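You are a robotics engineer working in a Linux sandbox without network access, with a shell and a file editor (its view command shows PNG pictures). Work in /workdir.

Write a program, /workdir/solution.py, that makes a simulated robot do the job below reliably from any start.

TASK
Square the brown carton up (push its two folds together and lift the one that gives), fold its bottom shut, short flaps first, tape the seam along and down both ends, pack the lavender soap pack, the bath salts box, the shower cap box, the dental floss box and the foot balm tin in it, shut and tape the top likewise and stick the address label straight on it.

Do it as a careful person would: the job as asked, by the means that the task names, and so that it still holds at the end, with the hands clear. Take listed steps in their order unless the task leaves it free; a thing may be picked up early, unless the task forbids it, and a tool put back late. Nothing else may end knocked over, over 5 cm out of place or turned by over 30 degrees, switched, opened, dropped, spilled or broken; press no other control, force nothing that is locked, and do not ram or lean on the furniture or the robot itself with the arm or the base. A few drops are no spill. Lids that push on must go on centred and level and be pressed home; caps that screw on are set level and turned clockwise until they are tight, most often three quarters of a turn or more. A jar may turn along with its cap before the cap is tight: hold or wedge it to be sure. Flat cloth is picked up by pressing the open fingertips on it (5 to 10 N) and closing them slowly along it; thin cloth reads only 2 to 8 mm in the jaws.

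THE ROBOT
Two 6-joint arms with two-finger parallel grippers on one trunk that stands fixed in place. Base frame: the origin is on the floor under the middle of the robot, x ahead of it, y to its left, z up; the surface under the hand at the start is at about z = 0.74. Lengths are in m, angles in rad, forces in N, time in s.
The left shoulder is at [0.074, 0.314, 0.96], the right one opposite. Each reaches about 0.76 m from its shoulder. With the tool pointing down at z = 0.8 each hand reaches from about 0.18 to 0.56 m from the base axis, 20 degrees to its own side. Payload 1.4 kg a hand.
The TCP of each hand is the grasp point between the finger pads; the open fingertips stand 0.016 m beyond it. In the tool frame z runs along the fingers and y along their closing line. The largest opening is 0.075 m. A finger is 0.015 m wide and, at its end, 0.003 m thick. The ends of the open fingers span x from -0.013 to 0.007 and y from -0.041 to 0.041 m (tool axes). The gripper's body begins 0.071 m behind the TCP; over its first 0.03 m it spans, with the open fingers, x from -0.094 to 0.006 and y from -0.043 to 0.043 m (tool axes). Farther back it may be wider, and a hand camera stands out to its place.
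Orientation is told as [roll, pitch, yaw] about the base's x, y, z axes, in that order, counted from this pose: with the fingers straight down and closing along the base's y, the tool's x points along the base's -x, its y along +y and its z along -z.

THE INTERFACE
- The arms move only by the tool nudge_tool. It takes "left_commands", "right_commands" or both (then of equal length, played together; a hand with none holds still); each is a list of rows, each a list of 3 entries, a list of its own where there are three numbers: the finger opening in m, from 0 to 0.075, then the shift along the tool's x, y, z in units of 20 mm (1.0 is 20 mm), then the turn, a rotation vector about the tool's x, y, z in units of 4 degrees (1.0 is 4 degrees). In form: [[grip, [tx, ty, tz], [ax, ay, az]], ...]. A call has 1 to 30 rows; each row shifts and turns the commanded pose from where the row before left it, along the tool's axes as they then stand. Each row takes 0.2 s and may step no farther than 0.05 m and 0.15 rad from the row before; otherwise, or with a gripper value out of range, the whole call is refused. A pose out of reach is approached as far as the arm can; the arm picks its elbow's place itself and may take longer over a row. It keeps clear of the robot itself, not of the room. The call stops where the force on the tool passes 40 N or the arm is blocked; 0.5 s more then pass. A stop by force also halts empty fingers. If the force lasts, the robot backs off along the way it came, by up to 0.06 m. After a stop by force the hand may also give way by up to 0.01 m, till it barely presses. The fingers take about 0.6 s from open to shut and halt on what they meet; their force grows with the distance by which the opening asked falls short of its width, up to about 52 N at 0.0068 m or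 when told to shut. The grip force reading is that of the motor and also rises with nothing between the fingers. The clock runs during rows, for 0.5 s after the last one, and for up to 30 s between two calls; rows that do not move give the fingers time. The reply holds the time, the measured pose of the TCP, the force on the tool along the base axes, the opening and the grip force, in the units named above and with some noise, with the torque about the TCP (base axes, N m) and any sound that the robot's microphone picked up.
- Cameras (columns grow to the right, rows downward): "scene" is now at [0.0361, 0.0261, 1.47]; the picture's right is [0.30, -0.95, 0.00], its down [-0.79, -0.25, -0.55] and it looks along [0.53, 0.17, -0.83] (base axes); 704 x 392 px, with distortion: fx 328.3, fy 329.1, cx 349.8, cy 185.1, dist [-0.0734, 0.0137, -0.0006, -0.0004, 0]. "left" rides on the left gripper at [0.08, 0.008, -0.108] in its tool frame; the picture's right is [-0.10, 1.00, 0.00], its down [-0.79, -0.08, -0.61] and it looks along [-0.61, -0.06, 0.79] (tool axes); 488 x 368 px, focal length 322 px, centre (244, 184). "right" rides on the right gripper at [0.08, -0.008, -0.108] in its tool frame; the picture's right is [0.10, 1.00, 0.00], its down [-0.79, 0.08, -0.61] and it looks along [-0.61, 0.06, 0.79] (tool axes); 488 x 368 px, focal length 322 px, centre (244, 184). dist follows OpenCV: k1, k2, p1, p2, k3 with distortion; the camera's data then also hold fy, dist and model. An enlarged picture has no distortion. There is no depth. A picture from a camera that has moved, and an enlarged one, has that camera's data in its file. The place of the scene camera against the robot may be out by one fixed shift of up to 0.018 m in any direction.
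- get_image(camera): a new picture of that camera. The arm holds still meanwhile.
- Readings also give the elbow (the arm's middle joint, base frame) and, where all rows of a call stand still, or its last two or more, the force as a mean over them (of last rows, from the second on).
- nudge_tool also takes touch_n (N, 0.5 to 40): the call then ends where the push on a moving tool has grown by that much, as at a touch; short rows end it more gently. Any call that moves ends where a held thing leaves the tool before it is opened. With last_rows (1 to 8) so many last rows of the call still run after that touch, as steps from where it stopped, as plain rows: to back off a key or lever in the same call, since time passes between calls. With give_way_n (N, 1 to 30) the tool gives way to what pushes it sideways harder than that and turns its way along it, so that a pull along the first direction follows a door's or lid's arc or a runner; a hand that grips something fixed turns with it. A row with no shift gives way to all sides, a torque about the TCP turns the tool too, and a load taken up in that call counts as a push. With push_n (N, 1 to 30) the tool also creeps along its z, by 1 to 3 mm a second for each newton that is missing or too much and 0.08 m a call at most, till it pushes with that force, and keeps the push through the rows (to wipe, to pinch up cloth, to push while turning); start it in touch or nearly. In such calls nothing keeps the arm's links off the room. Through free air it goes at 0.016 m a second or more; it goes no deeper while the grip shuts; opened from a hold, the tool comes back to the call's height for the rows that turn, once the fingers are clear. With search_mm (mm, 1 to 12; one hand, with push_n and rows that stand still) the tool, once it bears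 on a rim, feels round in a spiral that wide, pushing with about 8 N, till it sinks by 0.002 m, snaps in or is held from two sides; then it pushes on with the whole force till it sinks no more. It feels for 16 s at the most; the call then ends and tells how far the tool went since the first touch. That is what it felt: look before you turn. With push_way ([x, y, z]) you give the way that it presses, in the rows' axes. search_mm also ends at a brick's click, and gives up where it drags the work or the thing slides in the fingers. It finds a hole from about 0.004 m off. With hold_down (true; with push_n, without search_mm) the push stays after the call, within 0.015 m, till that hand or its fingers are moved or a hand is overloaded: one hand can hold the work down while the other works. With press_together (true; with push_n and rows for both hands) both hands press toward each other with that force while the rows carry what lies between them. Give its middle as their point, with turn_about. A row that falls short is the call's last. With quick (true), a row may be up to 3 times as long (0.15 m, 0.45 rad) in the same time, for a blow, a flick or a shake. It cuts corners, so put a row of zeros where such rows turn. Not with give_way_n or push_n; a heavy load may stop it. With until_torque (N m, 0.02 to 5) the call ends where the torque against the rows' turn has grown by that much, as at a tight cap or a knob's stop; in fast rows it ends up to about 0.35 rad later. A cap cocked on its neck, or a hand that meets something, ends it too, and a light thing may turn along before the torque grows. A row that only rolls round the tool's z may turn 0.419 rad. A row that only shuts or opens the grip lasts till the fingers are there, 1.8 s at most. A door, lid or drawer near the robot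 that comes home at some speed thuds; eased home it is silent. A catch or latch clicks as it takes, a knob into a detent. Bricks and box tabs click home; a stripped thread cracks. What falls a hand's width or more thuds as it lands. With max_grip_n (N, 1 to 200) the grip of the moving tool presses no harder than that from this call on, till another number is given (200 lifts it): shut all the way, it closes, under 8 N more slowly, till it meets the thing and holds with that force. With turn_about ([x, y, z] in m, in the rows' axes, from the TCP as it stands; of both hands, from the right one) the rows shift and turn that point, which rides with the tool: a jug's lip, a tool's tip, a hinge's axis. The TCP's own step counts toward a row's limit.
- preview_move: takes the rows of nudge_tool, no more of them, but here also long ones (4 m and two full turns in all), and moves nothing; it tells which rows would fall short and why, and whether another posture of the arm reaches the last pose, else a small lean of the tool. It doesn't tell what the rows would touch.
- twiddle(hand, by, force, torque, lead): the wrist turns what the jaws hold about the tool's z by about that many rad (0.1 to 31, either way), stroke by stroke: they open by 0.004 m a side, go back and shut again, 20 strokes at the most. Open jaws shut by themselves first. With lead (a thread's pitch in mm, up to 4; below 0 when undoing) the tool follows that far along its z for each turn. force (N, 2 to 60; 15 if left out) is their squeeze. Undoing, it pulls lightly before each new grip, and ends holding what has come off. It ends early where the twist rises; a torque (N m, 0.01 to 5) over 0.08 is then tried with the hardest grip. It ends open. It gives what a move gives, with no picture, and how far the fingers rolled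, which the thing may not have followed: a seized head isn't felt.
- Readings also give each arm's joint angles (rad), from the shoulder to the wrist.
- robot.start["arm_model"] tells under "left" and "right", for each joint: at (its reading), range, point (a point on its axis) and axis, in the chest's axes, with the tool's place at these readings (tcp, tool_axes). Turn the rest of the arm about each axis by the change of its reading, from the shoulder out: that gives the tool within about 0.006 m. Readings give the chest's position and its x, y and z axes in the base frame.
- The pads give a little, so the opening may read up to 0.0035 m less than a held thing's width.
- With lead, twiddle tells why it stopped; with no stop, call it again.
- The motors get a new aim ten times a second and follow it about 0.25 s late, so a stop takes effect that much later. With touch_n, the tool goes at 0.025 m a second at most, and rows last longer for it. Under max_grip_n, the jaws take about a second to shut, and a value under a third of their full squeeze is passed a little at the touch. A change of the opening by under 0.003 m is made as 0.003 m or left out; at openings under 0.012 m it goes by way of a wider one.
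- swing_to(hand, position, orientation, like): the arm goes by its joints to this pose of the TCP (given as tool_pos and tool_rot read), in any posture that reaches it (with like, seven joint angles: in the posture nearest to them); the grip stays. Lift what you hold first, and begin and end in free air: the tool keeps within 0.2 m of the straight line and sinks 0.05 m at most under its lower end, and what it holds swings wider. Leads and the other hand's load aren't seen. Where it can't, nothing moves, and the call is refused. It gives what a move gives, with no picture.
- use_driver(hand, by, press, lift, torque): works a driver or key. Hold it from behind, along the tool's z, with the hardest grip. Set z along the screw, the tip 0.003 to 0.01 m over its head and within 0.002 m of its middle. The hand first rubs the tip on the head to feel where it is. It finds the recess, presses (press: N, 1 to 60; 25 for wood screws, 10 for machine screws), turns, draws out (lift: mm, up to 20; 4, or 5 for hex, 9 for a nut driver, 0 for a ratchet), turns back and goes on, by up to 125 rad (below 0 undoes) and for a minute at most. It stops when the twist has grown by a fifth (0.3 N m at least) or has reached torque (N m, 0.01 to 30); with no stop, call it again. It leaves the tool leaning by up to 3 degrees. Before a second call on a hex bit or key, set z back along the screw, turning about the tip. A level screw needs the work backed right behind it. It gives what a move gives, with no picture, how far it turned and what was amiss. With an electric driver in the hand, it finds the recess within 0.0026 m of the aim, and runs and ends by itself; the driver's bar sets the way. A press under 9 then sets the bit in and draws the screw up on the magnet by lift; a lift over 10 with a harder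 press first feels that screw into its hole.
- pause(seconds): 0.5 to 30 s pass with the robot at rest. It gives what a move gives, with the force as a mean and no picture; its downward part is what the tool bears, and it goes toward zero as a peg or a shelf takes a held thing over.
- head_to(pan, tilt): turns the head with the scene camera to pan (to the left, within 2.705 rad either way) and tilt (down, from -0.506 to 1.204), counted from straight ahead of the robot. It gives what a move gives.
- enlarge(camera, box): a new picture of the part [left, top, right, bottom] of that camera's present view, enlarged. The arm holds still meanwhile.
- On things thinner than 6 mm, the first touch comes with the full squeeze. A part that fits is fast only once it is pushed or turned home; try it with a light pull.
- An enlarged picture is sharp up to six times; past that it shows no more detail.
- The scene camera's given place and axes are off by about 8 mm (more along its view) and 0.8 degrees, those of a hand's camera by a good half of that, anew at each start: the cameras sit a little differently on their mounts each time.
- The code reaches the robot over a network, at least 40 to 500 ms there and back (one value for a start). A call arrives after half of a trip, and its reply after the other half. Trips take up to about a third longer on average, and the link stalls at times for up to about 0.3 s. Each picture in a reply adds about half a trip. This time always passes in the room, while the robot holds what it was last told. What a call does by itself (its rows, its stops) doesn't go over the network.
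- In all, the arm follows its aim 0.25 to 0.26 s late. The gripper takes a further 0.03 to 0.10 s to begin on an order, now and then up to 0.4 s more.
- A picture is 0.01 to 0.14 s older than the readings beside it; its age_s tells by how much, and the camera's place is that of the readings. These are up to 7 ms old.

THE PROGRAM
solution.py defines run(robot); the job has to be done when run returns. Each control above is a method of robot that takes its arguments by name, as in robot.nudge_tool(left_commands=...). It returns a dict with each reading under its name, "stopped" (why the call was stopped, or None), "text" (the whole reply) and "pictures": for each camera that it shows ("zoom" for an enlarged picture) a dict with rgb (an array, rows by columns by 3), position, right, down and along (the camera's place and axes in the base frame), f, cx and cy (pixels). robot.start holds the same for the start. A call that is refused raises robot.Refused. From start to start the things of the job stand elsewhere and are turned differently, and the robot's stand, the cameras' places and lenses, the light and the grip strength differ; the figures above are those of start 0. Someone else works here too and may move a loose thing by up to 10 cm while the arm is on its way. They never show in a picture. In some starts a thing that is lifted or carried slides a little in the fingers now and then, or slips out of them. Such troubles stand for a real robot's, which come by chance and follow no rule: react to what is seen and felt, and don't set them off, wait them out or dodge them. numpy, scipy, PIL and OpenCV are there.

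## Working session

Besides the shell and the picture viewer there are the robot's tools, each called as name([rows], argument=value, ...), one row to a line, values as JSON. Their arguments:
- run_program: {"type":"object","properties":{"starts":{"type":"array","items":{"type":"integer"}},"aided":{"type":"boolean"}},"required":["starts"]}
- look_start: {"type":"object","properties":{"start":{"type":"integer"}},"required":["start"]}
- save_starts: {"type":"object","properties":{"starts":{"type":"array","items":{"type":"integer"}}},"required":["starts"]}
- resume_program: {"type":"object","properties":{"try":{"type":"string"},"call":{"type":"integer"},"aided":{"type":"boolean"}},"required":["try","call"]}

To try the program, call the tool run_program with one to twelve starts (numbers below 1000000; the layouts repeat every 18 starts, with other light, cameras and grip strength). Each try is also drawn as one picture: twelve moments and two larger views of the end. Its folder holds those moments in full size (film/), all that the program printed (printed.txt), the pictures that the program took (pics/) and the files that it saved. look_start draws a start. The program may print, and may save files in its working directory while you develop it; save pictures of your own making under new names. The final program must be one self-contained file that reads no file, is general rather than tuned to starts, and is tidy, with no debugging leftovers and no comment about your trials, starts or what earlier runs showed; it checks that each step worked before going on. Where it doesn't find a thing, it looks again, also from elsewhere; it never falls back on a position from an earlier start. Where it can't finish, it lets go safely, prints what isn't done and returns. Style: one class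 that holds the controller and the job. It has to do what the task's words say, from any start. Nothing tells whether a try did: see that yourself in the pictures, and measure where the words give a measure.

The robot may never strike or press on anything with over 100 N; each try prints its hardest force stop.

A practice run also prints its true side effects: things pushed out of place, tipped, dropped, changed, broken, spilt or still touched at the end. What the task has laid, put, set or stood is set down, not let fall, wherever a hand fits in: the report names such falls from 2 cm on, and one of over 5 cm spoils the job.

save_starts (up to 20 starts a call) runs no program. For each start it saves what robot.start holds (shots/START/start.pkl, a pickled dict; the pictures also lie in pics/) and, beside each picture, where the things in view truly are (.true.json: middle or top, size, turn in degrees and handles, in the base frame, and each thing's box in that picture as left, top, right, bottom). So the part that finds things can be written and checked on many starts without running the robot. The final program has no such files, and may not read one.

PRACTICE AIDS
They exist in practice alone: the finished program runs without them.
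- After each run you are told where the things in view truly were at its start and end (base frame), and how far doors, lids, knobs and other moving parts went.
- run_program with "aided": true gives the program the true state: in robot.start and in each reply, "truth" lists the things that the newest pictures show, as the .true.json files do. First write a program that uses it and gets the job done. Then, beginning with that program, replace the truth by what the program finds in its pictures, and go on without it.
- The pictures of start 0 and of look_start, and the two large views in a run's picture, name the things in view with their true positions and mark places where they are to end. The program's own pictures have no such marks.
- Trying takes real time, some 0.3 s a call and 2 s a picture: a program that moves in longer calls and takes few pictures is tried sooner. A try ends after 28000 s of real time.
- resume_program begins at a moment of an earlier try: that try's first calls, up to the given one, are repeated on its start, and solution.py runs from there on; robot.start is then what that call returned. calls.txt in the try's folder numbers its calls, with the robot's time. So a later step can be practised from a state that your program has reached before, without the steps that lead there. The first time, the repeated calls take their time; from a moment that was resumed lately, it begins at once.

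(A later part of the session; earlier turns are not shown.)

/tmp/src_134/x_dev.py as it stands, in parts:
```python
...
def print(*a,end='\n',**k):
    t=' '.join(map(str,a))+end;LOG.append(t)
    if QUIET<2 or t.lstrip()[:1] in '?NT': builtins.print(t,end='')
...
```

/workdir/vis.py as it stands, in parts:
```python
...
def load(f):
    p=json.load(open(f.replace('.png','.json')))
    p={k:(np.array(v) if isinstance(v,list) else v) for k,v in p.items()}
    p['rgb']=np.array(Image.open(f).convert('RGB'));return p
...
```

```bash
cd /workdir && cat src/g_pack.py src/e_fold.py src/h_label.py
```

```text
    # ---------------------------------------------------------------- packing the goods

    def spread_flaps(self):
        """Both hands reach into the carton and push its short flaps outward, out of the way of the packing."""
        first = self.flaps[UPPER, 1::2].max()
        start, end, height, angles = FLAP * np.sin(first * DEG) + 0.024, -0.03, 0.042, vec(first, first, -62)

        def ways(carton, inward, heights, *leans):
            return {hand: short_hinge(carton, hand) @ moved(0, inward, heights) @ leaning(*lean)
                    for hand, lean in zip(HANDS, (leans[:3], leans[3:]))}

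        def rating(carton, *leans):
            poses = ways(carton, vec(start, start, end), vec(0.1, height, height), *leans)
            options = dict(ignore=(), opening=0,
                           more=placed(carton, carton_panels(90.0, [[0, angles] * 2, [0] * 4])[4:8]))
            room = np.minimum(self.rate('left', poses['left'], other=inverse('right', poses['right'])[0], **options),
                              self.rate('right', poses['right'], other=False, **options))
            return np.minimum(room, 0.012) - 5e-5 * (leans[1] + leans[4])[:, 0]

        leans = self.arrange(rating, [(-180, 180), (0, 35), (-180, 180)] * 2, 0.004)
        keys = [(start, 0.1), (start, height), (end, height), (end, height), (start, height), (start, 0.1)]
        inward, heights = glide(keys, (5, 10, 15, 6, 4))
        forces = np.r_[np.zeros(8), np.linspace(0, 3.6, 7), np.full(15, 3.6), np.linspace(2, 0, 3), np.zeros(7)]
        poses = ways(self.carton, inward, heights, *leans)
        pushes = {hand: np.outer(forces, short_hinge(self.carton, hand)[:3, :3] @ vec(0, -0.9, -0.4)) for hand in HANDS}
        for hand in HANDS:
            self.travel(hand, poses[hand][-1], 0)
        self.confirm()
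        for part in (slice(0, 30), slice(30, 40)):
            self.play({hand: self.steps(hand, poses[hand][part], push=pushes[hand][part]) for hand in HANDS})
            self.rep('spread', 0.2)
        self.flaps[UPPER, 1::2] = -15
        self.look_over(8)

    def stowing_rate(self, carton, size, spot, along, tilt, *way):
        """The room that the left hand has as it sets one of the goods down in the carton."""
        walls = []
        for wall, half in enumerate([LENGTH / 2, WIDTH / 2] * 2):
            frame, flap = wall_frame(self.shear, wall), flap_frame(self.shear, wall, self.flaps[UPPER, wall])
            walls += placed(carton, [block((-half, -0.06, -0.05), (half, 0, HINGE[wall % 2]), frame),
                                     block((-half, -0.06, 0), (half, CARD / 2, FLAP), flap)])
        things = way_in(carton, size, spot, vec(0, 0.1, 0.2, 0.32, 0.45, 0.6, 0.8, 1), *way)
        middle, half = box_of(size * (vec(0.8, 0.8, 1) if size[0] == size[1] else 1))
        poses, options = things @ goods_grasp(size, along, tilt), dict(opening=size[1] + 0.01, other=False)
        corners, packed = apply(things @ middle, CORNERS * half), placed(carton, self.packed.values())
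        room = np.min([self.rate('left', poses, {'table', *GOODS}, more=walls, **options),
                       self.rate('left', poses[:, :2], set(self.room), more=packed, **options) + 0.004]
                      + [block_distance(wall, corners).min((-1, -2)) + 0.002 for wall in walls], 0)
        askew = np.abs(way[0]) + np.abs(way[1]) + 2 * np.abs(way[2]) + 0.2 * np.abs(way[5])
        return np.minimum(room, 0.012) - 5e-5 * askew[:, 0]

    def packing_rate(self, carton, side=None):
        """How well the carton stands for the left arm, with a given side (or either) of it away from that arm."""
        way = place(carton) - vec(0.06, 0.3, 0)
        turn = yaw_of(carton) + 90 * (side or 1) - np.arctan2(way[..., 1], way[..., 0]) / DEG
        askew, rim = np.abs(wrap(turn, 360 if side else 180)), rim_of(carton, vec(0.114, 0.079, 0.05))
        apart = [0.1 * (block_distance(self.room[name][0], rim).min(-1) - 0.02) for name in GOODS if name in self.room]
        reach = np.abs(np.hypot(way[..., 0], way[..., 1]) - 0.475)
        return np.min([0.0005 * (22 - askew), 0.01 - 0.2 * np.maximum(reach - 0.055, 0)] + apart, 0).ravel()

    def picking_rate(self, name, thing, grasp, opening):
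        return self.rate('left', around(thing @ grasp), ('table', name), opening=opening, other=False,
                         more=self.panels()[:8])

    def laying_rate(self, name, size, spot, grasp):
        """The room for one of the goods at a spot on the table, and for the hand that lays and takes it there."""
        points, carton = apply(spot, box_points(size)), placed(self.carton, [self.hull()])[0]
        return np.min([self.picking_rate(name, spot, grasp, OPEN),
                       self.picking_rate(name, spot, goods_grasp(size, 0, 25), OPEN),
                       self.free_space(points, (name,)) - 0.01, block_distance(carton, points).min((-1, -2)) - 0.02,
                       self.on_table(points).min((-1, -2)) - 0.01], 0)

    def shift(self, name):
        """Takes one of the goods in whatever way there is room for, and sets it down where there is more."""
        size, thing = self.sizes[name], self.things[name]

        def grasp(turn, askew, tilt):
            return spun(Z, askew) @ turned_grasp(size, turn, 0, tilt, 90 if size[0] < 0.065 else 180)

        def rating(turn, askew, tilt, *spot):
            here = self.picking_rate(name, thing, grasp(turn, askew, tilt), OPEN)
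            there = self.laying_rate(name, size, flat_pose(*spot), grasp(turn, askew, tilt))
            return (np.minimum(here, there).clip(None, 0.015) + 0.2 * there.clip(None, 0.03)
                    - (3e-4 * np.abs(askew) + 2e-5 * np.abs(tilt))[:, 0])

        choice, rate = self.search(rating, [(-180, 180), (-15, 15), (-30, 47)] + GOODS_PLACES, 0.015)
        print('!shift', name, np.round(choice, 2), r1([rate]))
        self.demand(rate, f'take the {name}')
        self.take('left', name, grasp(*choice[:3]), OPEN)
        self.lay('left', flat_pose(*choice[3:]))
        self.park('left')

    def lay_flat(self, name):
        """Lays flat one of the goods that stands on its end, where it would be in the way of the flaps."""
        size, thing = GOODS[name], self.things[name]

        def upended(turn):
            return spun(Z, 180 * (turn > 0)) @ pose(vec(0, -size[2], size[0]) / 2, np.column_stack([-Z, -X, Y]))

        def rating(turn, tilt, *spot):
            grasp = goods_grasp(size, -0.6, tilt)
            return np.minimum(self.picking_rate(name, thing @ upended(turn), grasp, OPEN),
                              self.laying_rate(name, size, flat_pose(*spot), grasp))

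        (turn, tilt, *spot), rate = self.search(rating, [(-1, 1), (35, 47)] + GOODS_PLACES, 0.005)
        print('!flat', name, np.round([turn, tilt, *spot], 2), r1([rate]))
        if rate < 0:
            return self.shift(name)
        self.take('left', name, upended(turn) @ goods_grasp(size, -0.6, tilt), OPEN)
        self.lay('left', flat_pose(*spot) @ inv(upended(turn)))
        self.sizes[name] = size
        self.park('left')

    def pack(self, name):
        """Packs a thing in the row along the wall that lies away from the left arm. Each row has a wall of its own."""
        if name in self.packed:
            return
        if self.flaps[UPPER, 1::2].max() > -2:
            self.spread_flaps()
        row = next(row for row in ROWS if name in row)
        side = next((np.sign(T[1, 3]) * (1 if other in row else -1) for other, (T, _) in self.packed.items()), None)
        self.arrange(lambda carton, spare: self.packing_rate(carton + 0 * spare[..., None, None], side),
                     [(0, 1)], 0.004, 360 if side else 180)

        def rating(turn, along, tilt, *way):
            picking = self.picking_rate(name, self.things[name], turned_grasp(size, turn, along, tilt), opening)
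            stowing = self.stowing_rate(self.carton, size, row[name], along, tilt, *way)
            return np.minimum(stowing, picking - 0.004) + 0.05 * np.minimum(picking, 0.025)

        for attempt in range(3):
            self.find(name)
            for _ in range(3):
                if self.sizes[name][2] > 0.055:
                    self.lay_flat(name)
                    self.find(name)
            size, opening = self.sizes[name], min(self.sizes[name][1] + 0.024, OPEN)
            ranges = PACKING_RANGES[:2] + [(-35, 35) if size[0] == size[1] else (-8, 8)] + PACKING_RANGES[3:]
            (turn, along, tilt, *way), rate = self.search(rating, [(-180, 180)] + ranges, 0.005)
            print('!pack', name, np.round([turn, along, tilt, *way], 2), r1([rate]))
            if rate > 0.003 - 0.004 * attempt or attempt == 2:
                break
            if rate > self.search(partial(self.stowing_rate, self.carton, size, row[name]), ranges)[1] - 0.003:
                break
            self.shift(name)
        self.demand(rate, f'pack the {name}')
        self.take('left', name, turned_grasp(size, turn, along, tilt), opening)
        shares = np.r_[np.linspace(1, 0.2, 9), 0.13, 0.08, 0.04, 0.015, 0, -0.005]
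        poses = way_in(self.carton, size, row[name], shares, *way) @ goods_grasp(size, along, tilt)
        self.travel('left', poses[0])
        self.rep('over', 0, C=floor_of(self.carton)); self.dheld(name)
        self.glance('left')
        self.dheld(name)
        for first, last in ((0, 4), (4, 7), (7, 10), (10, 15)):
            self.check_grip('left')
            self.follow('left', poses[first:last])
            lag = np.linalg.norm(place(self.tool('left') - poses[last - 1]))
            print('!lag', r1(place(inv(floor_of(self.carton)) @ self.tool('left') - inv(floor_of(self.carton)) @ poses[last - 1])), end='')
            if lag > 0.012 * (1 + self.failures):
                self.follow('left', poses[last - 1::-1])
                raise Trouble(f'the hand catches on the carton with the {name}')
        self.rep('down', 0, C=floor_of(self.carton))
        self.load['left'] = None
        self.release('left', min(self.state['left_grip_width'] + 0.011, OPEN))
        self.follow('left', poses[-2::-1])
        if not self.lies_in_carton(name):
            self.find(name)
            raise Trouble(f'the {name} is not in the carton')

    def views_inside(self):
        self.look_over()
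        yield self.scene_picture(place(self.carton), 0.18)
        for q in self.viewpoints('left', place(self.carton), 3, 20):
            self.travel('left', forward('left', q))
            yield self.hand_picture('left')

    def lies_in_carton(self, name):
        """Looks for a thing's colour on the carton's floor, and notes the thing as packed where it shows."""
        hue, spread, levels, _ = LOOKS[name]
        points = vec(np.arange(-0.11, 0.11, 0.002)[:, None], np.arange(-0.074, 0.075, 0.002), self.sizes[name][2])
        for picture in self.views_inside():
            floor, (hues, saturation, _) = floor_of(self.carton), colours(picture['rgb'])
            alike = (np.abs(wrap(hues - hue)) < spread) * (saturation > levels[1]) * picture['clear']
            seen = sample(alike, project(picture, apply(floor, points))) > 0.9
            t = self.truth(name); print('!in', picture['hand'], seen.sum(), seen.any() and r1(points[seen].mean(0)), t and (r1(apply(inv(floor),t['centre'])),t['yaw'],t['tilt']))
            if seen.sum() > 100:
                spot = floor @ moved(*points[seen].mean(0)[:2], 0)
                self.packed[name], = placed(inv(self.carton) @ spot, [box_of(self.sizes[name])])
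                self.weight += 0.5
                return True
        return False

    # ---------------------------------------------------------------- folding the flaps

    def folding_rate(self, carton, *tilts):
        panels, first = carton_panels(90.0), min(*self.flaps[UPPER, 1::2], 0)
        around, angles = placed(carton, panels[:5] + panels[6:7]), vec(first, first, 45, 90, 120, 145)
        ways = {hand: raised(folder(carton, hand, angles, *tilts[2 * i:2 * i + 2], 0.025 * np.eye(6)[0])[1],
                             0.03 * np.eye(6)[0])
                for i, hand in enumerate(HANDS)}
        room = np.minimum(self.rate('left', ways['left'], opening=FOLD_OPENING,
                                    other=inverse('right', ways['right'])[0], more=around),
                          self.rate('right', ways['right'], opening=FOLD_OPENING, other=False, more=around))
        return np.minimum(room, 0.012) + 0.004 * np.abs(carton[..., 1, 0]).ravel() - 0.004

    def fold_short_flaps(self, peak):
        """Both hands push the short flaps in together, far past level, and hold them till the creases set."""
        choice = self.arrange(self.folding_rate, FOLDING_RANGES, 0.008)
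        tilts = dict(zip(HANDS, choice.reshape(2, 2)))
        first = dict(zip(HANDS, self.flaps[UPPER, 1::2][::int(np.sign(self.carton[1, 0]))]))
        now, effort = dict(first), dict.fromkeys(HANDS, FOLD_FORCE)

        def at(hand, angle, gap=0.0):
            return folder(self.carton, hand, angle, *tilts[hand], gap)

        def sweep(angles, sizes):
            steps = {}
            for hand in HANDS:
                flaps, poses = at(hand, angles[hand])
                steps[hand] = self.steps(hand, poses, push=flaps[:, :3, 1] * sizes[hand][:, None])
            self.play(steps)

        for hand in HANDS:
            self.travel(hand, raised(at(hand, first[hand], 0.025)[1], 0.03), FOLD_OPENING)
        self.confirm()
        self.play({hand: self.steps(hand, raised(at(hand, first[hand], vec(0.025, 0.02, 0.014, 0.008, 0.002))[1],
                                                 vec(0.015, 0, 0, 0, 0))) for hand in HANDS})
        for _ in range(10):
            angles = {hand: np.linspace(angle, min(angle + 28, max(min(now.values()) + 45, first[hand]), peak), 6)[1:]
                      for hand, angle in now.items()}
            sweep(angles, {hand: effort[hand] * np.clip((angles[hand] - first[hand]) / 25, 0, 1) for hand in HANDS})
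            for hand in HANDS:
                _, inward, up = apply(inv(short_hinge(self.carton, hand)) @ self.tool(hand), (-0.003, 0, 0.01))
                now[hand] = min(wrap(np.arctan2(inward, up) / DEG - 82) + 90, peak)
                felt = -self.force(hand) @ at(hand, now[hand])[0][:3, 1]
                effort[hand] = np.clip(felt, 0.7 * FOLD_FORCE, 1.6 * FOLD_FORCE)
            self.rep(str(r1(list(now.values()),1)),.2*(_ in(0,2)))
            if min(now.values()) > peak - 5:
                break
        if min(now.values()) < peak - 20:
            raise Trouble('the short flaps do not fold')
        self.robot.pause(seconds=8)
        self.rep('held',.2)
        rest = rest_after(peak)
        sweep(dict.fromkeys(HANDS, np.linspace(peak, rest - 12, 10)),
              dict.fromkeys(HANDS, FOLD_FORCE * np.linspace(0.6, -0.3, 10).clip(0)))
        self.play({hand: self.steps(hand, raised(at(hand, rest - 12)[1], vec(0.02, 0.04, 0.06))) for hand in HANDS})
        self.flaps[UPPER, 1::2] = rest
        self.look_over(6)
        if self.flaps[UPPER, 1::2].min() < 70:
            raise Trouble('the short flaps do not stay down')

    def crease(self, wall):
        """Grips a long flap near a corner and bends it in, pressing the carton onto the table."""
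        def grip(end, side, lean):
            return flap_grip(np.sign(end) * 0.088, GRIP_DEPTH, side, np.sign(end * side) * lean)

        def way(carton, end, side, lean, angle, shares):
            rest = self.flaps[UPPER, wall]
            return carton @ flap_frame(self.shear, wall, rest + (angle - rest) * shares) @ grip(end, side, lean)

        def hand_rate(hand, carton, *choice):
            panels, poses = carton_panels(self.shear, self.flaps), way(carton, *choice, np.linspace(0, 1, 7))
            opposite, half = panels[6 - wall]
            near = placed(raised(carton, -0.004), panels[:4] + panels[5:8:2]) + [(carton @ opposite, half + 0.005)]
            room = np.minimum(self.rate(hand, poses, (), -8 * Z, opening=0.004, other=False, more=near),
                              self.rate(hand, poses[:, :5:2] @ moved(0, 0, -0.048), (), opening=0.036, other=False))
            return np.minimum(room, 0.006) + 3e-4 * (choice[3][:, 0] - 80) - 1e-5 * np.abs(choice[2][:, 0] - 40)

        def rating(carton, *choice):
            return np.maximum(*(hand_rate(hand, carton, *choice) for hand in HANDS))

        choice = self.arrange(rating, [(-1, 1), (-1, 1), (0, 76), (72, 82)], 0.003, 360)
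        hand = max(HANDS, key=lambda hand: hand_rate(hand, self.carton, *choice[:, None, None]))
        self.park(OTHER[hand])
        self.take_flap(hand, way(np.eye(4), *choice, 0.0))
        hinge = apply(inv(grip(*choice[:3])), (np.sign(choice[0]) * 0.088, 0, 0))
        axis = (self.carton @ wall_frame(self.shear, wall))[:3, 0]

        def pushes(presses, torques):
            return np.array([np.r_[-press * Z, hinge, -torque * axis] for press, torque in zip(presses, torques)])

        shares = np.linspace(0, 1, 16)
        self.follow(hand, way(self.carton, *choice, shares), push=pushes([8] * 16, np.minimum(2 * shares, 0.4)))
        self.robot.pause(seconds=6)
        self.check_flap(hand)
        self.rep('peak',0)
        self.flaps[UPPER, wall], easing = rest_after(choice[3]), np.linspace(0.7, 0, 8)
        self.follow(hand, way(self.carton, *choice, np.linspace(1, 0, 8)), push=pushes(8 * easing, 0.4 * easing))
        self.leave_flap(hand)
        self.look_over(6)

    # ---------------------------------------------------------------- the address label

    def labelling_rate(self, carton, azimuth, side, picking, laying, turn):
        box = [block((-0.114, -0.079, -0.1), (0.114, 0.079, 0), seam_of(carton))]
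        grip = raised(self.things['label'], FEEDER_TOP) @ label_grip(azimuth, side, picking, 0, 0.0002 * picking)
        way = label_place(carton, turn, azimuth) @ label_grip(azimuth, side, laying, vec(-0.03, 0), vec(0.11, 0.01))
        options = dict(opening=0.026, other=False, more=box)
        room = np.min([self.rate('right', grip @ moved(0, 0, vec(0, -0.02, -0.045)), ('label',), **options),
                       self.rate('right', grip, **options) + 0.004,
                       self.rate('right', joined(way, way[:, 1:] @ moved(0, 0, -0.044)), opening=0.008, other=False,
                                 more=box)], 0)
        return np.minimum(room, 0.012) - (2e-5 * np.abs(azimuth) + 1e-4 * (picking + laying - 30))[:, 0]

    def stick_label(self):
        """Peels the label off its feeder by the free end, lays it on the carton from the far end on, and presses it."""
        self.find('label')
        azimuth, side, picking, laying, turn = self.arrange(self.labelling_rate, LABELLING_RANGES, 0.004)
        for q in self.viewpoints('right', place(self.things['label']) + FEEDER_TOP * Z, 1):
            self.travel('right', forward('right', q))
            if not self.still_there('label', 'right'):
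                raise Trouble('the label feeder has been moved')
        label, spot = raised(self.things['label'], FEEDER_TOP), label_place(self.carton, turn, azimuth)
        grip = label @ label_grip(azimuth, side, picking, 0, 0.0002 * picking)
        self.travel('right', grip @ moved(0, 0, -0.045), 0.026)
        self.follow('right', grip @ moved(0, 0, np.linspace(-0.04, 0, 6)))
        for _ in range(3):
            self.grip('right', 0, max_grip_n=200)
            self.rep('shut', .09, C=label)
            if self.state['right_grip_width'] < 0.001:
                break
            self.grip('right', 0.026)
            self.move('right', pose(-0.005 * label[:3, 0]) @ self.aimed('right'))
        else:
            raise Trouble('the fingers catch the feeder')
        self.follow('right', label @ label_grip(azimuth, side, picking, vec(0.003, 0.008, 0.015, 0.02, 0.025, 0.03),
                                                vec(0.006, 0.015, 0.03, 0.05, 0.08, 0.12)))
        self.travel('right', spot @ label_grip(azimuth, side, laying, -0.03, 0.11))
        self.rep('over', .12, C=spot)
        for height in (0.085, 0.065, 0.045, 0.025, 0.011):
            back = np.sqrt(0.097 ** 2 - min(height, 0.08) ** 2) - 0.099
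            self.move('right', spot @ label_grip(azimuth, side, laying, back, height), 0.004)
        self.move('right', self.aimed('right'), opening=0.008)
        self.move('right', self.aimed('right') @ moved(0, 0, -0.044), 0.003)
        self.move('right', raised(self.aimed('right'), 0.04))
        self.park('right')
        self.things['label on carton'] = self.labelled()

    def labelled(self):
        """The label's frame on the carton, by the white patch there."""
        seam = seam_of(self.carton)
        picture = self.scene_picture(place(seam), 0.16)
        points = vec(np.arange(-0.11, 0.11, 0.001)[:, None], np.arange(-0.075, 0.075, 0.001), 0)
        _, saturation, light = (sample(part, project(picture, apply(seam, points))) for part in colours(picture['rgb']))
        white = ((saturation < 0.25) & (light > np.median(light))).astype(np.uint8)
        white = cv2.morphologyEx(white, cv2.MORPH_OPEN, np.ones((3, 3))) > 0
        if white.sum() < 2500:
            raise Trouble('the label is not on the carton')
        (x, y), (length, width), turn = cv2.minAreaRect(points[white][:, :2].astype(np.float32))
        turn = wrap(turn + 90 * (length < width), 180)
        print('!labelled', r1([x, y, length, width]), round(turn), self.truth('address label'))
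        return seam @ moved(x, y, 0) @ spun(Z, turn)

    def press_label(self):
        """Presses the label on with both fingertips, dab by dab from its middle outward."""
        label = self.things['label on carton']

        def dab(along, tilt, turn):
            return label @ moved(along, 0, 0.001) @ spun(Z, 180 * (turn > 0)) @ leaning(0, tilt)

        def best(hand):
            def rating(tilt, turn):
                poses = raised(dab(vec(-0.05, 0.05, -0.05, 0.05), tilt, turn), vec(0, 0, 0.03, 0.03))
                return np.minimum(self.rate(hand, poses, push=-10 * Z, opening=0.04), 0.015) - 1e-4 * np.abs(tilt[:, 0])

            return *self.search(rating, [(-35, 35), (-1, 1)]), hand

        choice, rate, hand = max(map(best, HANDS), key=lambda option: option[1])
        print('!dab', hand, r1(choice, 1), r1([rate]))
        self.travel(hand, raised(dab(0, *choice), 0.03), 0.04)
        for along in sorted(np.linspace(-0.05, 0.05, 9), key=abs):
            self.follow(hand, raised(dab(along, *choice), vec(0.014, 0.004, 0, 0, 0, 0, 0, 0, 0, 0.014)),
                        push=np.outer(vec(0, 0, 0, 0.15, 0.4, 0.7, 1, 1, 0.3, 0), -10 * Z))
        self.move(hand, raised(dab(along, *choice), 0.03))
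        self.park(hand)
        if abs(wrap(yaw_of(self.labelled()) - yaw_of(self.carton), 180)) > 8:
            raise Trouble('the label is not straight')
```

```bash
cd /workdir && cat dry.py src/x_dev.py; ls lay shots/6* 2>/dev/null
```

```text
"dry run of solution.py on a perfect, contact-free robot: dry.py [-q] start..."
import glob,json,sys,pickle,numpy as np,runpy,os,io,contextlib,traceback
os.environ['OMP_NUM_THREADS']='1'
os.makedirs('/tmp/dry',exist_ok=True);os.chdir('/tmp/dry');g=runpy.run_path(os.environ.get('SOL','/workdir/solution.py'));globals().update({k:v for k,v in g.items() if not k.startswith('__')})
CORNER={0:(598,213),1:(560,60),2:(490,250),3:(608,225),4:(603,58),5:(552,113),6:(471,-239),7:(517,217),8:(602,103),9:(491,183),10:(551,44),11:(507,56),12:(559,145),13:(552,47),14:(542,47),15:(642,222),16:(543,74),17:(510,88)}
def truths(i):
    out={}
    for j in [i]+list(range(i%18,200,18)):
        for f in sorted(glob.glob(f'/workdir/shots/{j}/pics/*.true.json'),reverse=True):
            t=json.load(open(f));t=t if isinstance(t,list) else [v for v in t.values() if isinstance(v,list)][0]
            for x in t:
                if 'centre' in x: out.setdefault(x['name'],x)
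    return out
class Dry:
    class Refused(Exception): pass
    def __init__(s,i):
        s.i=i;s.start=pickle.load(open('/workdir/shots/%s/start.pkl'%(i if i<36 else i%18),'rb'));s.pics=s.start['pictures']
        s.T={h:pose(s.start[h+'_tool_pos'],Rotation.from_euler('xyz',s.start[h+'_tool_rot']).as_matrix()@DOWN) for h in HANDS}
        if 'STATE' in g:
            import base64;d=pickle.loads(base64.b64decode(STATE));s.T=dict(d['command'])
            for h in HANDS:s.start[h+'_grip_width']=d['opening'][h]
        s.n=0;s.start.update(s.rep())
    def rep(s):
        r={"stopped":None,"text":"(rip"}
        for h in HANDS: r[h+'_tool_pos']=list(s.T[h][:3,3]);r[h+'_tool_rot']=list(Rotation.from_matrix(s.T[h][:3,:3]@DOWN).as_euler('xyz'))
        return r
    def nudge_tool(s,**k):
        s.n+=1;r={}
        for h in HANDS:
            for gq,t,a in k.get(h+'_commands',[]): s.T[h]=s.T[h]@pose(np.array(t)*.02,from_rotvec(np.array(a)*4*DEG));r[h+'_grip_width']=max(gq,.069*(gq==.056),0 if any(f.name=='stick_label' for f in traceback.extract_stack()) else .003)
        return {**s.rep(),**r}
    def pause(s,**k): return s.rep()
    head_to=preview_move=swing_to=pause
def look_round(s):
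    i=s.robot.i;s.park(*HANDS);f=f'/workdir/lay/{i%18}.pkl'
    if os.path.exists(f):
        d=pickle.load(open(f,'rb'));s.table=d['table']
        for n,T in d['things'].items(): s.put(n,T)
    else:
        s.table=flat_pose(*vec(*CORNER[i%18])/1e3,-45*(i%18==6));T=truths(i)
        for n in [*THINGS,'carton']:
            t=T.get({'carton':'brown carton','gun':'blue tape gun','label':'address label'}.get(n,n))
            if t is None: F=s.table@{'label':moved(.12,-.37,0),'gun':moved(-.08,-.6,0),'carton':moved(-.1,-.25,0)@spun(Z,-90)}.get(n,moved(-.1,.3,0))
            else: F=flat_pose(*t['centre'][:2],t['yaw']);F=F@moved(.075,0,0) if n=='carton' else F@spun(Z,90) if n=='label' else F
            s.put(n,F)
    s.room['furniture']=placed(s.table,FURNITURE)
P=Packer;P.look_round=look_round;P.survey=lambda s,p,*a,**k:[1.0]*len(p);P.roll_up=lambda s,seam,p:s.steer_from(vec(.106,0,.012));P.roll_down=lambda s,seam,p:s.steer_from(vec(-ROLLED,0,-.006))
P.rollrep=P.rep=P.dsave=P.hand_picture=P.scene_picture=P.dfound=P.dlog=lambda *a,**k:0
P.find=lambda s,n:s.things[n];P.still_there=P.holding=P.taped=P.labelled=P.lies_in_carton=P.carton_stays=lambda *a,**k:True
def lic(s,n):
    sp=next(r[n] for r in ROWS if n in r);s.packed[n],=placed(inv(s.carton)@floor_of(s.carton)@moved(sp,ROW,0),[box_of(GOODS[n])]);s.park(*HANDS);return True
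P.lies_in_carton=lic
def lo(s,*a,**k):
    s.park(*HANDS)
    if a==(5,) and not s.flaps[0].any(): s.flaps[0]=(0,4,0,9)
P.look_over=lo
P.where_held=lambda s,name,grasp:grasp
P.labelled=lambda s:label_place(s.carton,1,1)
P.find=lambda s,n:s.things[n]
P.glance=lambda s,h:0;P.read_flaps=lambda s,*a:[True]*4;P.flap_left_open=lambda s:False;P.dheld=lambda *a:0
P.roller_offset=lambda s,seam:s.roller(seam)[1]
P.find_flat=lambda s:s.park(*HANDS)
g["print"].__globals__["QUIET"]=0;g["print"].__globals__["open"]=lambda *a:io.StringIO()
args=[a for a in sys.argv[1:] if a[0]!='-'];quiet='-q' in sys.argv
for i in map(int,args):
    d=Dry(i);out=io.StringIO();t0=time.process_time();err=''
    try:
        with contextlib.redirect_stdout(out): g['run'](d)
    except Exception: err='\n'.join([f'{f.name}:{f.lineno} {f.line[:110]}' for f in traceback.extract_tb(sys.exc_info()[2])[-3:]]+[repr(sys.exc_info()[1])[:200]])
    L=out.getvalue().split('\n');open(f'/tmp/dry/{i}.txt','w').write('\n'.join(L)+err)
    print(i,'calls',d.n,'cpu',round(time.process_time()-t0),'drags',sum('!drag' in l for l in L),'gaps',sum('cmdgap' in l for l in L),*[l[:150] for l in L if l.startswith(('Not','?'))],err,flush=True)
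    if not quiet: print(*[l[l.index('!'):][:150] for l in L if '!' in l and 'cmdgap' not in l][-24:],*[l[l.index('!'):] for l in L if 'cmdgap' in l][:4],sep='\n')
    # dev helpers
    def truth(s,name):
        for t in s.state.get('truth',[]):
            if t['name']==name: return t
    def dfound(s,name,p):
        t=s.truth({'carton':'brown carton','gun':'blue tape gun','label':'address label'}.get(name,name));F=s.things[name];e=''
        if t:
            G=flat_pose(*t['centre'][:2],t['yaw']);G=G@moved(.075,0,0) if name=='carton' else G@spun(Z,90) if name=='label' else G
            e=r1(place(F)[:2]-place(G)[:2])+[round(wrap(yaw_of(F)-yaw_of(G),180 if name in GOODS else 360))]
        print('found',name.split()[0],(p['hand'] or 's')[0],r1(F[:2,3])+[round(yaw_of(F))],e,round(s.misfit*1e3))
    def dstep(s,n,name):
        if n<getattr(s,'dfirst',0): return True
        if n>LAST: raise Stop()
        s.dfirst=n;s.dn=0
        if n: s.dsave('s%d'%n)
        print('\n#',n,name,'t=%d'%s.state['clock'],'cpu=%d'%time.process_time())
    def dtrouble(s,t):
        import traceback
        print('? step',s.dfirst,'' if isinstance(t,Trouble) else type(t).__name__,str(t)[:150],*[f'{f.name}:{f.lineno}' for f in traceback.extract_tb(t.__traceback__)[1:]][:4]);s.dn+=1
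        if s.overview is not None: s.scene_picture()
        if s.dn>=TRIES: raise Stop()
    def angles(s):
        out=[]
        for t in s.state.get('truth',[]):
            if 'now' in t and abs(t['now'])>=3 and abs(t['now']-90)>=3 and 'back wall' not in t['name']: out.append(''.join(w[0] for w in t['name'].split()[2:]).upper()+'=%g'%t['now'])
            if t['name']=='brown carton': out.append(f"C{r1(t['centre'])}y{t['yaw']:g}t{t['tilt']}".replace(' ',''))
        return ' '.join(sorted(out))
    def dsave(s,tag):
        d={k:v for k,v in s.__dict__.items() if k not in('robot','state','mishaps')}
        d['overview']={k:(v if k in('f','cx','cy','pose','given','hand') else np.zeros((392,704,0))) for k,v in d['overview'].items()}
        s.state.update(s.robot.pause(seconds=.5));d['_clock']=s.state['clock']
        pickle.dump(d,open(tag+'.pkl','wb'))
    def dcheck(s):
        (c,r),(d,t)=[arm_balls(h,inverse(h,s.command[h])[0],s.opening[h]) for h in HANDS]
        g=ball_gap(c,r,d,t)
        m=min(inverse(h,s.command[h])[1] for h in HANDS)
        p=min((block_distance(o,a[4:])-b[4:]).min() for o in s.room['robot'] for a,b in((c,r),(d,t)))
        f=sys._getframe()
        while f.f_back and f.f_code.co_name in('dcheck','play','move','follow'):f=f.f_back
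        if g<.012 or m<.012 or p<.008: print('!cmdgap',r1([g,m,p]),f.f_code.co_name,f.f_lineno)
    def dwatch(s):
        W=s.__dict__.setdefault('dw',{});f=sys._getframe(2);names=[]
        while f and f.f_code.co_name not in('work','go','run'):
            if f.f_code.co_name not in('play','move','follow','<lambda>'): names.append(f'{f.f_code.co_name}:{f.f_lineno}')
            f=f.f_back
        who=' '.join(names[:3]);[print('?said',l[:110],who) for l in s.state['text'].split('\n') if l and not l.startswith(('clock','left_','right_','left joints','right joints','chest','head pan','heard','truth','(','stops so far')) and not s.state['stopped']];mine=[c[0] for c in s.carried.values() if c]
        for t in s.state.get('truth',[]):
            n=t['name']
            if 'centre' not in t or 'now' in t or 'inside' in n or 'plug' in n: continue
            v=np.r_[np.array(t['centre'])*1e3,t.get('yaw',0),t.get('tilt',0)];d=v-W.setdefault(n,v);d[3]=wrap(d[3])
            if np.abs(d).max()>3:
                W[n]=v
                busy=any(w.split(':')[0] in('tip_over','carry','drag','slide_flat','square_up') for w in names[:2]) and not who.startswith('travel')
                if any(m in n for m in mine) or busy and ('carton' in n or n in s.packed): continue
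                print('MOVED',n,r1(d,1),who)
    def dheld(s,name):
        t,c=s.truth(name),s.truth('brown carton')
        if t and c:
            mine=s.tool('left')@inv(s.carried['left'][1])@moved(0,0,s.sizes[name][2]/2);front=s.carton@wall_frame(90.,0)@moved(0,-CARD/2,0)
            print('!held err',r1((np.array(t['centre'])-c['centre']-place(mine)+place(front))@floor_of(s.carton)[:3,:3]))
    def dload(s):
        import base64
        s.load=dict.fromkeys(HANDS);s.astray=set();s.mishaps=Trouble,s.robot.Refused,ValueError,LookupError,cv2.error;s.stands=[];s.bearing=0;s.sizes=dict(GOODS);s.trims={h:np.zeros(6) for h in HANDS};s.__dict__.update(pickle.loads(base64.b64decode(STATE)))
        if 'gun_home' in s.__dict__: s.homes={'gun':s.gun_home}
    def rollrep(s,S):
        L=s.tool('right')@inv(TAPING);g,c=s.truth('blue tape gun'),s.truth('brown carton');e=[]
        if g and c and g.get('handles'):
            a,b=unit(L[:3,:3]@vec(-.093,-.0174,0)),unit(np.array(g['handles'][0])-g['centre']);R=from_rotvec(np.cross(a,b))@L[:3,:3]
            P=np.array(g['centre'])+R@(ROLLER-vec(0,0,.029));C=s.carton.copy();C=pose(R=spun(Z,wrap(c['yaw']-yaw_of(C),180))[:3,:3]@C[:3,:3])
            C[:3,3]=np.array(c['centre'])-place(C@wall_frame(90.,0)@moved(0,-CARD/2,0));St=C@inv(s.carton)@S
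            e=['T',*r1(apply(inv(St),P)),'a',*r1((St[:3,:3].T@R[:,2])[[0,2]]/DEG,1),'g',*r1(np.cross(a,b)@L[:3,:3]/DEG,1)[1:]]
        print('[',*r1(s.roller(S)),'t',*r1(s.rolling[7:]),*e,s.state.get('text','').partition('heard:')[2].split('\n')[0],end=']')
    def rep(s,t,w=.22,P=None,C=None):
        C=s.carton if C is None else C
        if w: s.scene_picture(place(C) if P is None else P,w)
        print(t,*[f"{h[0]}{r1(apply(inv(C),s.tip(h)))}F{r1(s.force(h)@C[:3,:3],1)}w{s.state[h+'_grip_width']*1e3:.1f}".replace(' ','') for h in HANDS],s.angles(),s.state['stopped'][:60] if s.state.get('stopped') else '')

import pickle,json,time,sys,builtins
LOG=[]
def print(*a,end='\n',**k):
    t=' '.join(map(str,a))+end;LOG.append(t)
    if QUIET<2 or t.lstrip()[:1] in '?NT': builtins.print(t,end='')
QUIET=0
LAST,TRIES=99,4
class Stop(Exception): pass
def go(robot):
    s=resume(robot) if 'STATE' in globals() else Packer(robot)
    try: s.work()
    except Stop: pass
    finally: open('log.txt','w').write(''.join(LOG))
    return s
np.set_printoptions(precision=4,suppress=True,linewidth=170)
def r1(a,k=1e3): return [int(round(float(x)*k)) for x in np.ravel(a)]
def resume(robot):
    s=Packer.__new__(Packer);s.robot=robot;s.state=dict(robot.start);s.random=np.random.default_rng(0);s.dload();return s
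lay:
0.pkl
5.pkl

shots/6:
pics
start.pkl
```

```bash
cd /workdir && ls shots/6/pics; python3 - <<'E'
import json,glob,pickle
for f in sorted(glob.glob('/workdir/shots/6/pics/*.true.json')):
    t=json.load(open(f));t=t if isinstance(t,list) else [v for v in t.values() if isinstance(v,list)][0]
    print(f)
    for x in t:
        if 'centre' in x and 'now' not in x: print(' ',x['name'],x['centre'],x.get('yaw'),x.get('size'))
d=pickle.load(open('/workdir/shots/6/start.pkl','rb'));print(d['text'][:900])
E
ls shots | tr '\n' ' '
```

```text
000_left.json
000_left.png
000_left.true.json
000_right.json
000_right.png
000_right.true.json
000_scene.json
000_scene.png
000_scene.true.json
/workdir/shots/6/pics/000_left.true.json
  lavender soap pack [0.339, -0.041, 0.754] 102.0 [0.075, 0.05, 0.028]
  bath salts box [0.385, -0.117, 0.759] -140.0 [0.07, 0.045, 0.038]
  shower cap box [0.449, -0.18, 0.751] -132.0 [0.062, 0.045, 0.022]
  dental floss box [0.518, -0.11, 0.75] 18.0 [0.05, 0.045, 0.02]
  foot balm tin [0.419, 0.04, 0.752] -81.0 [0.051, 0.051, 0.025]
  address label [0.251, -0.619, 0.815] -135.0 [0.076, 0.114, 0.0]
  label feeder [0.269, -0.637, 0.777] -135.0 [0.12, 0.118, 0.075]
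/workdir/shots/6/pics/000_right.true.json
  lavender soap pack [0.339, -0.041, 0.754] 102.0 [0.075, 0.05, 0.028]
  bath salts box [0.385, -0.117, 0.759] -140.0 [0.07, 0.045, 0.038]
  shower cap box [0.449, -0.18, 0.751] -132.0 [0.062, 0.045, 0.022]
  dental floss box [0.518, -0.11, 0.75] 18.0 [0.05, 0.045, 0.02]
  foot balm tin [0.419, 0.04, 0.752] -81.0 [0.051, 0.051, 0.025]
  address label [0.251, -0.619, 0.815] -135.0 [0.076, 0.114, 0.0]
  label feeder [0.269, -0.637, 0.777] -135.0 [0.12, 0.118, 0.075]
/workdir/shots/6/pics/000_scene.true.json
  lavender soap pack [0.339, -0.041, 0.754] 102.0 [0.075, 0.05, 0.028]
  bath salts box [0.385, -0.117, 0.759] -140.0 [0.07, 0.045, 0.038]
  shower cap box [0.449, -0.18, 0.751] -132.0 [0.062, 0.045, 0.022]
  dental floss box [0.518, -0.11, 0.75] 18.0 [0.05, 0.045, 0.02]
  foot balm tin [0.419, 0.04, 0.752] -81.0 [0.051, 0.051, 0.025]
  address label [0.251, -0.619, 0.815] -135.0 [0.076, 0.114, 0.0]
  label feeder [0.269, -0.637, 0.777] -135.0 [0.12, 0.118, 0.075]
clock: 0.0
left_tool_pos: [0.3137, 0.3472, 0.9531]
left_tool_rot: [0.01, 0.021, 0.005]
left_force: [1.2, -0.3, -0.1]
left_moment: [0.02, 0.02, 0.01]
left_grip_width: 0.0749
left_finger_force: 0.0
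left_joint angles: [-0.15, 0.136, 0.0, 1.791, 1.234, 1.585, -0.147]
left_elbow: [0.115, 0.3081, 1.2222]
right_tool_pos: [0.2734, -0.2848, 0.9927]
right_tool_rot: [0.012, -0.014, 0.002]
right_force: [0.1, 0.3, 0.0]
right_moment: [0.0, -0.02, -0.01]
right_grip_width: 0.0749
right_finger_force: 0.0
right_joint angles: [0.052, -0.066, 0.0, 1.838, 1.356, 1.56, 0.051]
right_elbow: [0.062, -0.2999, 1.2231]
chest position: [-0.0001, -0.0001, 0.96]
chest axes: [[1.0, 0.0, 0.0], [0.0, 1.0, 0.0], [0.0, 0.0, 1.0]]
head pan, tilt: [-0.85, 1.192]
0 1 10 11 12 13 14 15 16 17 18 19 2 20 21 22 23 24 25 26 27 28 29 3 30 31 32 33 34 35 4 5 6 7 8 9 
```

look_start(start=6)

```text
clock: 0.0
left_tool_pos: [0.3137, 0.3472, 0.9531]
left_tool_rot: [0.01, 0.021, 0.005]
left_force: [1.2, -0.3, -0.1]
left_moment: [0.02, 0.02, 0.01]
left_grip_width: 0.0749
left_finger_force: 0.0
left_joint angles: [-0.15, 0.136, 0.0, 1.791, 1.234, 1.585, -0.147]
left_elbow: [0.115, 0.3081, 1.2222]
right_tool_pos: [0.2734, -0.2848, 0.9927]
right_tool_rot: [0.012, -0.014, 0.002]
right_force: [0.1, 0.3, 0.0]
right_moment: [0.0, -0.02, -0.01]
right_grip_width: 0.0749
right_finger_force: 0.0
right_joint angles: [0.052, -0.066, 0.0, 1.838, 1.356, 1.56, 0.051]
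right_elbow: [0.062, -0.2999, 1.2231]
chest position: [-0.0001, -0.0001, 0.96]
chest axes: [[1.0, 0.0, 0.0], [0.0, 1.0, 0.0], [0.0, 0.0, 1.0]]
head pan, tilt: [-0.85, 1.192]
pictures: runs/136_start6/pics/000_scene.png, runs/136_start6/pics/000_right.png, runs/136_start6/pics/000_left.png
```

View /workdir/runs/136_start6/pics/000_scene.png

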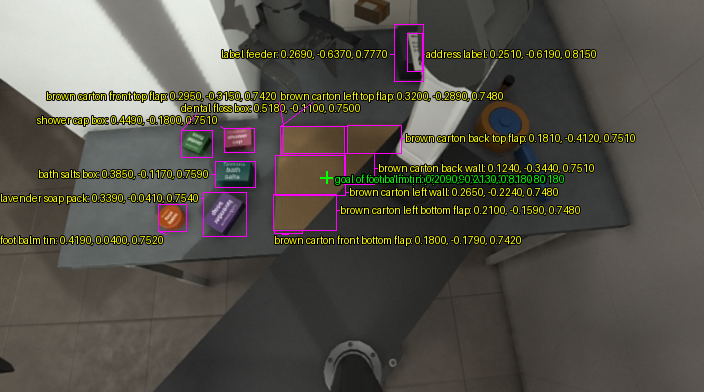

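View /workdir/runs/136_start6/pics/000_left.png

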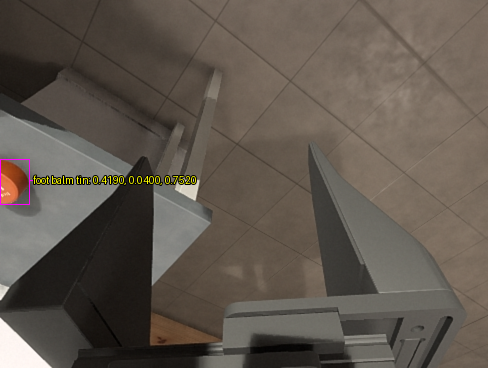

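```bash
cd /workdir && python3 - <<'E'
import json,glob,pickle
for f in sorted(glob.glob('/workdir/shots/24/pics/*.true.json')):
    t=json.load(open(f));t=t if isinstance(t,list) else [v for v in t.values() if isinstance(v,list)][0]
    print(f)
    for x in t:
        if 'centre' in x and 'now' not in x: print(' ',x['name'],x['centre'],x.get('yaw'),x.get('size'))
E
ls -d runs/*_start6 runs/*_start24 runs/*_start42 runs/*start60 runs/*start78 runs/*start96 runs/*start114 2>/dev/null
```

```text
/workdir/shots/24/pics/000_left.true.json
  lavender soap pack [0.339, -0.041, 0.754] 102.0 [0.075, 0.05, 0.028]
  bath salts box [0.385, -0.117, 0.759] -140.0 [0.07, 0.045, 0.038]
  shower cap box [0.449, -0.18, 0.751] -132.0 [0.062, 0.045, 0.022]
  dental floss box [0.518, -0.11, 0.75] 18.0 [0.05, 0.045, 0.02]
  foot balm tin [0.419, 0.04, 0.752] -81.0 [0.051, 0.051, 0.025]
  address label [0.251, -0.619, 0.815] -135.0 [0.076, 0.114, 0.0]
  label feeder [0.27, -0.637, 0.777] -135.0 [0.12, 0.118, 0.075]
  blue tape gun [-0.026, -0.576, 0.769] -35.0 [0.307, 0.125, 0.058]
/workdir/shots/24/pics/000_right.true.json
  lavender soap pack [0.339, -0.041, 0.754] 102.0 [0.075, 0.05, 0.028]
  bath salts box [0.385, -0.117, 0.759] -140.0 [0.07, 0.045, 0.038]
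  shower cap box [0.449, -0.18, 0.751] -132.0 [0.062, 0.045, 0.022]
  dental floss box [0.518, -0.11, 0.75] 18.0 [0.05, 0.045, 0.02]
  foot balm tin [0.419, 0.04, 0.752] -81.0 [0.051, 0.051, 0.025]
  address label [0.251, -0.619, 0.815] -135.0 [0.076, 0.114, 0.0]
  label feeder [0.27, -0.637, 0.777] -135.0 [0.12, 0.118, 0.075]
  blue tape gun [-0.026, -0.576, 0.769] -35.0 [0.307, 0.125, 0.058]
/workdir/shots/24/pics/000_scene.true.json
  lavender soap pack [0.339, -0.041, 0.754] 102.0 [0.075, 0.05, 0.028]
  bath salts box [0.385, -0.117, 0.759] -140.0 [0.07, 0.045, 0.038]
  shower cap box [0.449, -0.18, 0.751] -132.0 [0.062, 0.045, 0.022]
  dental floss box [0.518, -0.11, 0.75] 18.0 [0.05, 0.045, 0.02]
  foot balm tin [0.419, 0.04, 0.752] -81.0 [0.051, 0.051, 0.025]
  address label [0.251, -0.619, 0.815] -135.0 [0.076, 0.114, 0.0]
  label feeder [0.27, -0.637, 0.777] -135.0 [0.12, 0.118, 0.075]
  blue tape gun [-0.026, -0.576, 0.769] -35.0 [0.307, 0.125, 0.058]
runs/101_start6
runs/102_start6
runs/109_start6
runs/117_start6
runs/121_start6
runs/135_start6
runs/136_start6
```

```bash
cd /workdir && ls runs/135_start6 runs/135_start6/pics; cat runs/135_start6/printed.txt | head -20; find runs/135_start6 -name log.txt | xargs head -30; cat lg.sh ed.py fin.py dryall.sh
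```

```text
runs/135_start6:
pics

runs/135_start6/pics:
000_left.json
000_left.png
000_right.json
000_right.png
000_scene.json
000_scene.png
#!/bin/bash
# lg.sh RUN[_startN] [from-step [to-step]] : log
f=$(ls -d /workdir/runs/$1* | head -1)/log.txt; sed -n "/^# ${2:-1} /,/^# ${3:-99} /p" $f | sed 's/0, 0, 0, 0\]/]/; s/ front \[.*//; s/, /,/g; s/  */ /g' | grep -v '^$' | grep -v "${X:-^flap\|^seen}" | cut -c1-${W:-200}
def sub(f,a,b,n=1):
    f='/workdir/src/'+f;s=open(f).read();assert s.count(a)>=1,(f,a);open(f,'w').write(s.replace(a,b) if n==0 else s.replace(a,b,n))
def cut(f,a,b,new):
    f='/workdir/src/'+f;s=open(f).read();i=s.index(a);j=s.index(b,i) if b else len(s);open(f,'w').write(s[:i]+new+s[j:])
"builds the final solution (fin.py [out]) from src, without the development lines"
import re,glob,sys,ast
text=''.join(open(f).read() for f in sorted(glob.glob('/workdir/src/[a-w]_*.py')))
DEV=re.compile(r"""\s*(self\.(rep|rollrep|dsave|dfound|dcheck|dwatch|dtrouble|dheld)\(|print\(['"][!?~]|if best: print\(|t = self\.truth\(|self\.misfit = |if self\.dstep\()""")
out=''.join(l for l in text.splitlines(True) if not DEV.match(l))+'''

def run(robot):
    Packer(robot).work()
'''
ast.parse(out)
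open(sys.argv[1] if len(sys.argv)>1 else '/workdir/solution.py','w').write(out)
L=out.split('\n');print(len(L),'lines;',sum(len(l)>120 for l in L),'over 120; longest',max(map(len,L)));print(*[l for l in L if re.search(r'print|truth|\br1\(|self\.misfit',l)],sep='\n')
#!/bin/bash
cd /workdir; cp solution.py /tmp/sol.py; echo ${@:-0 1 2 3 4 5 7 8 9 10 11 12 13 14 15 16 17} | tr ' ' '\n' | SOL=/tmp/sol.py xargs -P2 -n1 python3 dry.py -q > /tmp/dryall.txt 2>&1; sort -n -s /tmp/dryall.txt | cut -c1-330cat: runs/135_start6/printed.txt: No such file or directory
```

```bash
cd /workdir && ls runs/121_start6 runs/121_start6/pics | head -40; head -30 runs/121_start6/log.txt | cut -c1-200; ./lg.sh 132_start129 0 3 | head -60
```

```text
runs/121_start6:
pics

runs/121_start6/pics:
000_scene.png
# 0 finding the things t=0 cpu=0
!room [597,188] [0,74]
found carton s [389,-65,-77] [-7,-15,0] 13
!cal [100,94,100,101,100,93,101,96,100,100,82,102,96,99] [393,-54] -78.0 [3,5,-9,7,-5,-8,2,2,7,-12,-10,-26,3,0,0,0,-1,-1,-27,-3,15,15,-20,20,-1,-1,7,-3,-2,-1]
!room [601,193] [-1,80]
found gun s [551,-371,-11] [-7,-5,-1] 6
found label s [726,-119,-12] [-5,-8,0] 4
found lavender s [339,284,-87] [0,-3,0] 16
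found bath s [438,242,12] [0,-5,-1] 23
found shower s [442,377,-85] [2,-4,-1] 11
found dental s [335,389,-94] [2,-3,1] 18
found foot s [546,265,165] [0,-6,-2] 19
# 1 laying the tape gun ready t=83 cpu=8
!park [ 0.43 -0.416 37.091 -0.061 20.413] [53]
!carry [-0.062 20.062] [18]
found gun r [543,-372,-10] [-15,-6,0] 37
found gun s [436,-415,36] [-8,-4,-1] 6
# 2 squaring the carton up t=108 cpu=9
found carton s [393,-56,-78] [-3,-6,-1] 9
!survey [392,-54,746] [-78,2] [0,0,0,0,] [99]
!pinch [-10] [0,25,47,55]
!pinch [2] [1,26,47,54]
!glance right [1,0,1] [] [5,99]
!ripple -3(3) -2(4) 7(4) -5(2)
pinch l[-493,251,41]F[0,-1,0]w75.0 r[75,-2,102]F[-1,18,-3]w68.8 C[380,22,746]y-78t2 
roll l[-493,251,41]F[0,-1,0]w75.0 r[77,27,81]F[0,18,-2]w68.6 BBF=-44.5 C[380,22,746]y-78t2 
!survey [393,-56,746] [-79,2] [0,0,0,0,] [95]
!ripple -3(28) -5(23) -18(108) 4(22)
up l[-494,251,48]F[0,-1,0]w75.0 r[330,256,210]F[0,2,0]w74.7 BBF=-19.8 C[380,22,742]y-78t0 
!plan [-47,84,422,53,443,-64] [1,1] [3,39,24,-141,49,86,-59,-23,16,21] [13]
bent l[-494,251,49]F[0,-1,0]w75.0 r[123,47,62]F[0,5,-1]w2.7 BBF=-86.6 C[373,23,746]y-78t2 
!survey [423,52,838] [-141,2] [0,0,-45,0,] [106,90]
tilt l[32,-9,160]F[0,0,-1]w45.0 r[123,42,87]F[0,0,-1]w2.7 BBF=-46.9 C[478,107,840]y-141t50 
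!grip right [-48,-1,23] [-1,0]
140 l[151,-68,92]F[-1,-4,0]w2.7 r[-5,60,107]F[4,3,0]w2.7 BBF=-33 C[423,21,874]y141t76 LW=135 RW=135 
98 l[87,-94,100]F[2,-2,1]w2.7 r[36,86,114]F[-2,1,4]w2.7 BBF=-23.9 C[467,14,866]y160t84 FBF=-8.1 LW=95.4 RW=95.4 
!survey [436,-62,866] [156,90] [-1,-1,-36,1,] [99]
!ripple -1(242) 1(237) -39(170) -1(128)
!survey [436,-62,866] [156,90] [-1,0,-37,1,] [99]
!ripple -1(262) 0(254) -39(194) -1(133)
# 3 folding the short flaps of the bottom t=229 cpu=25head: cannot open 'runs/121_start6/log.txt' for reading: No such file or directory
```

```bash
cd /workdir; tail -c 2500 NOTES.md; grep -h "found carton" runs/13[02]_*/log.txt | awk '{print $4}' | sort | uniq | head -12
```

```text
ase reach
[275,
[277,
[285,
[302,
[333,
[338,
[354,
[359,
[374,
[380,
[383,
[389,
```

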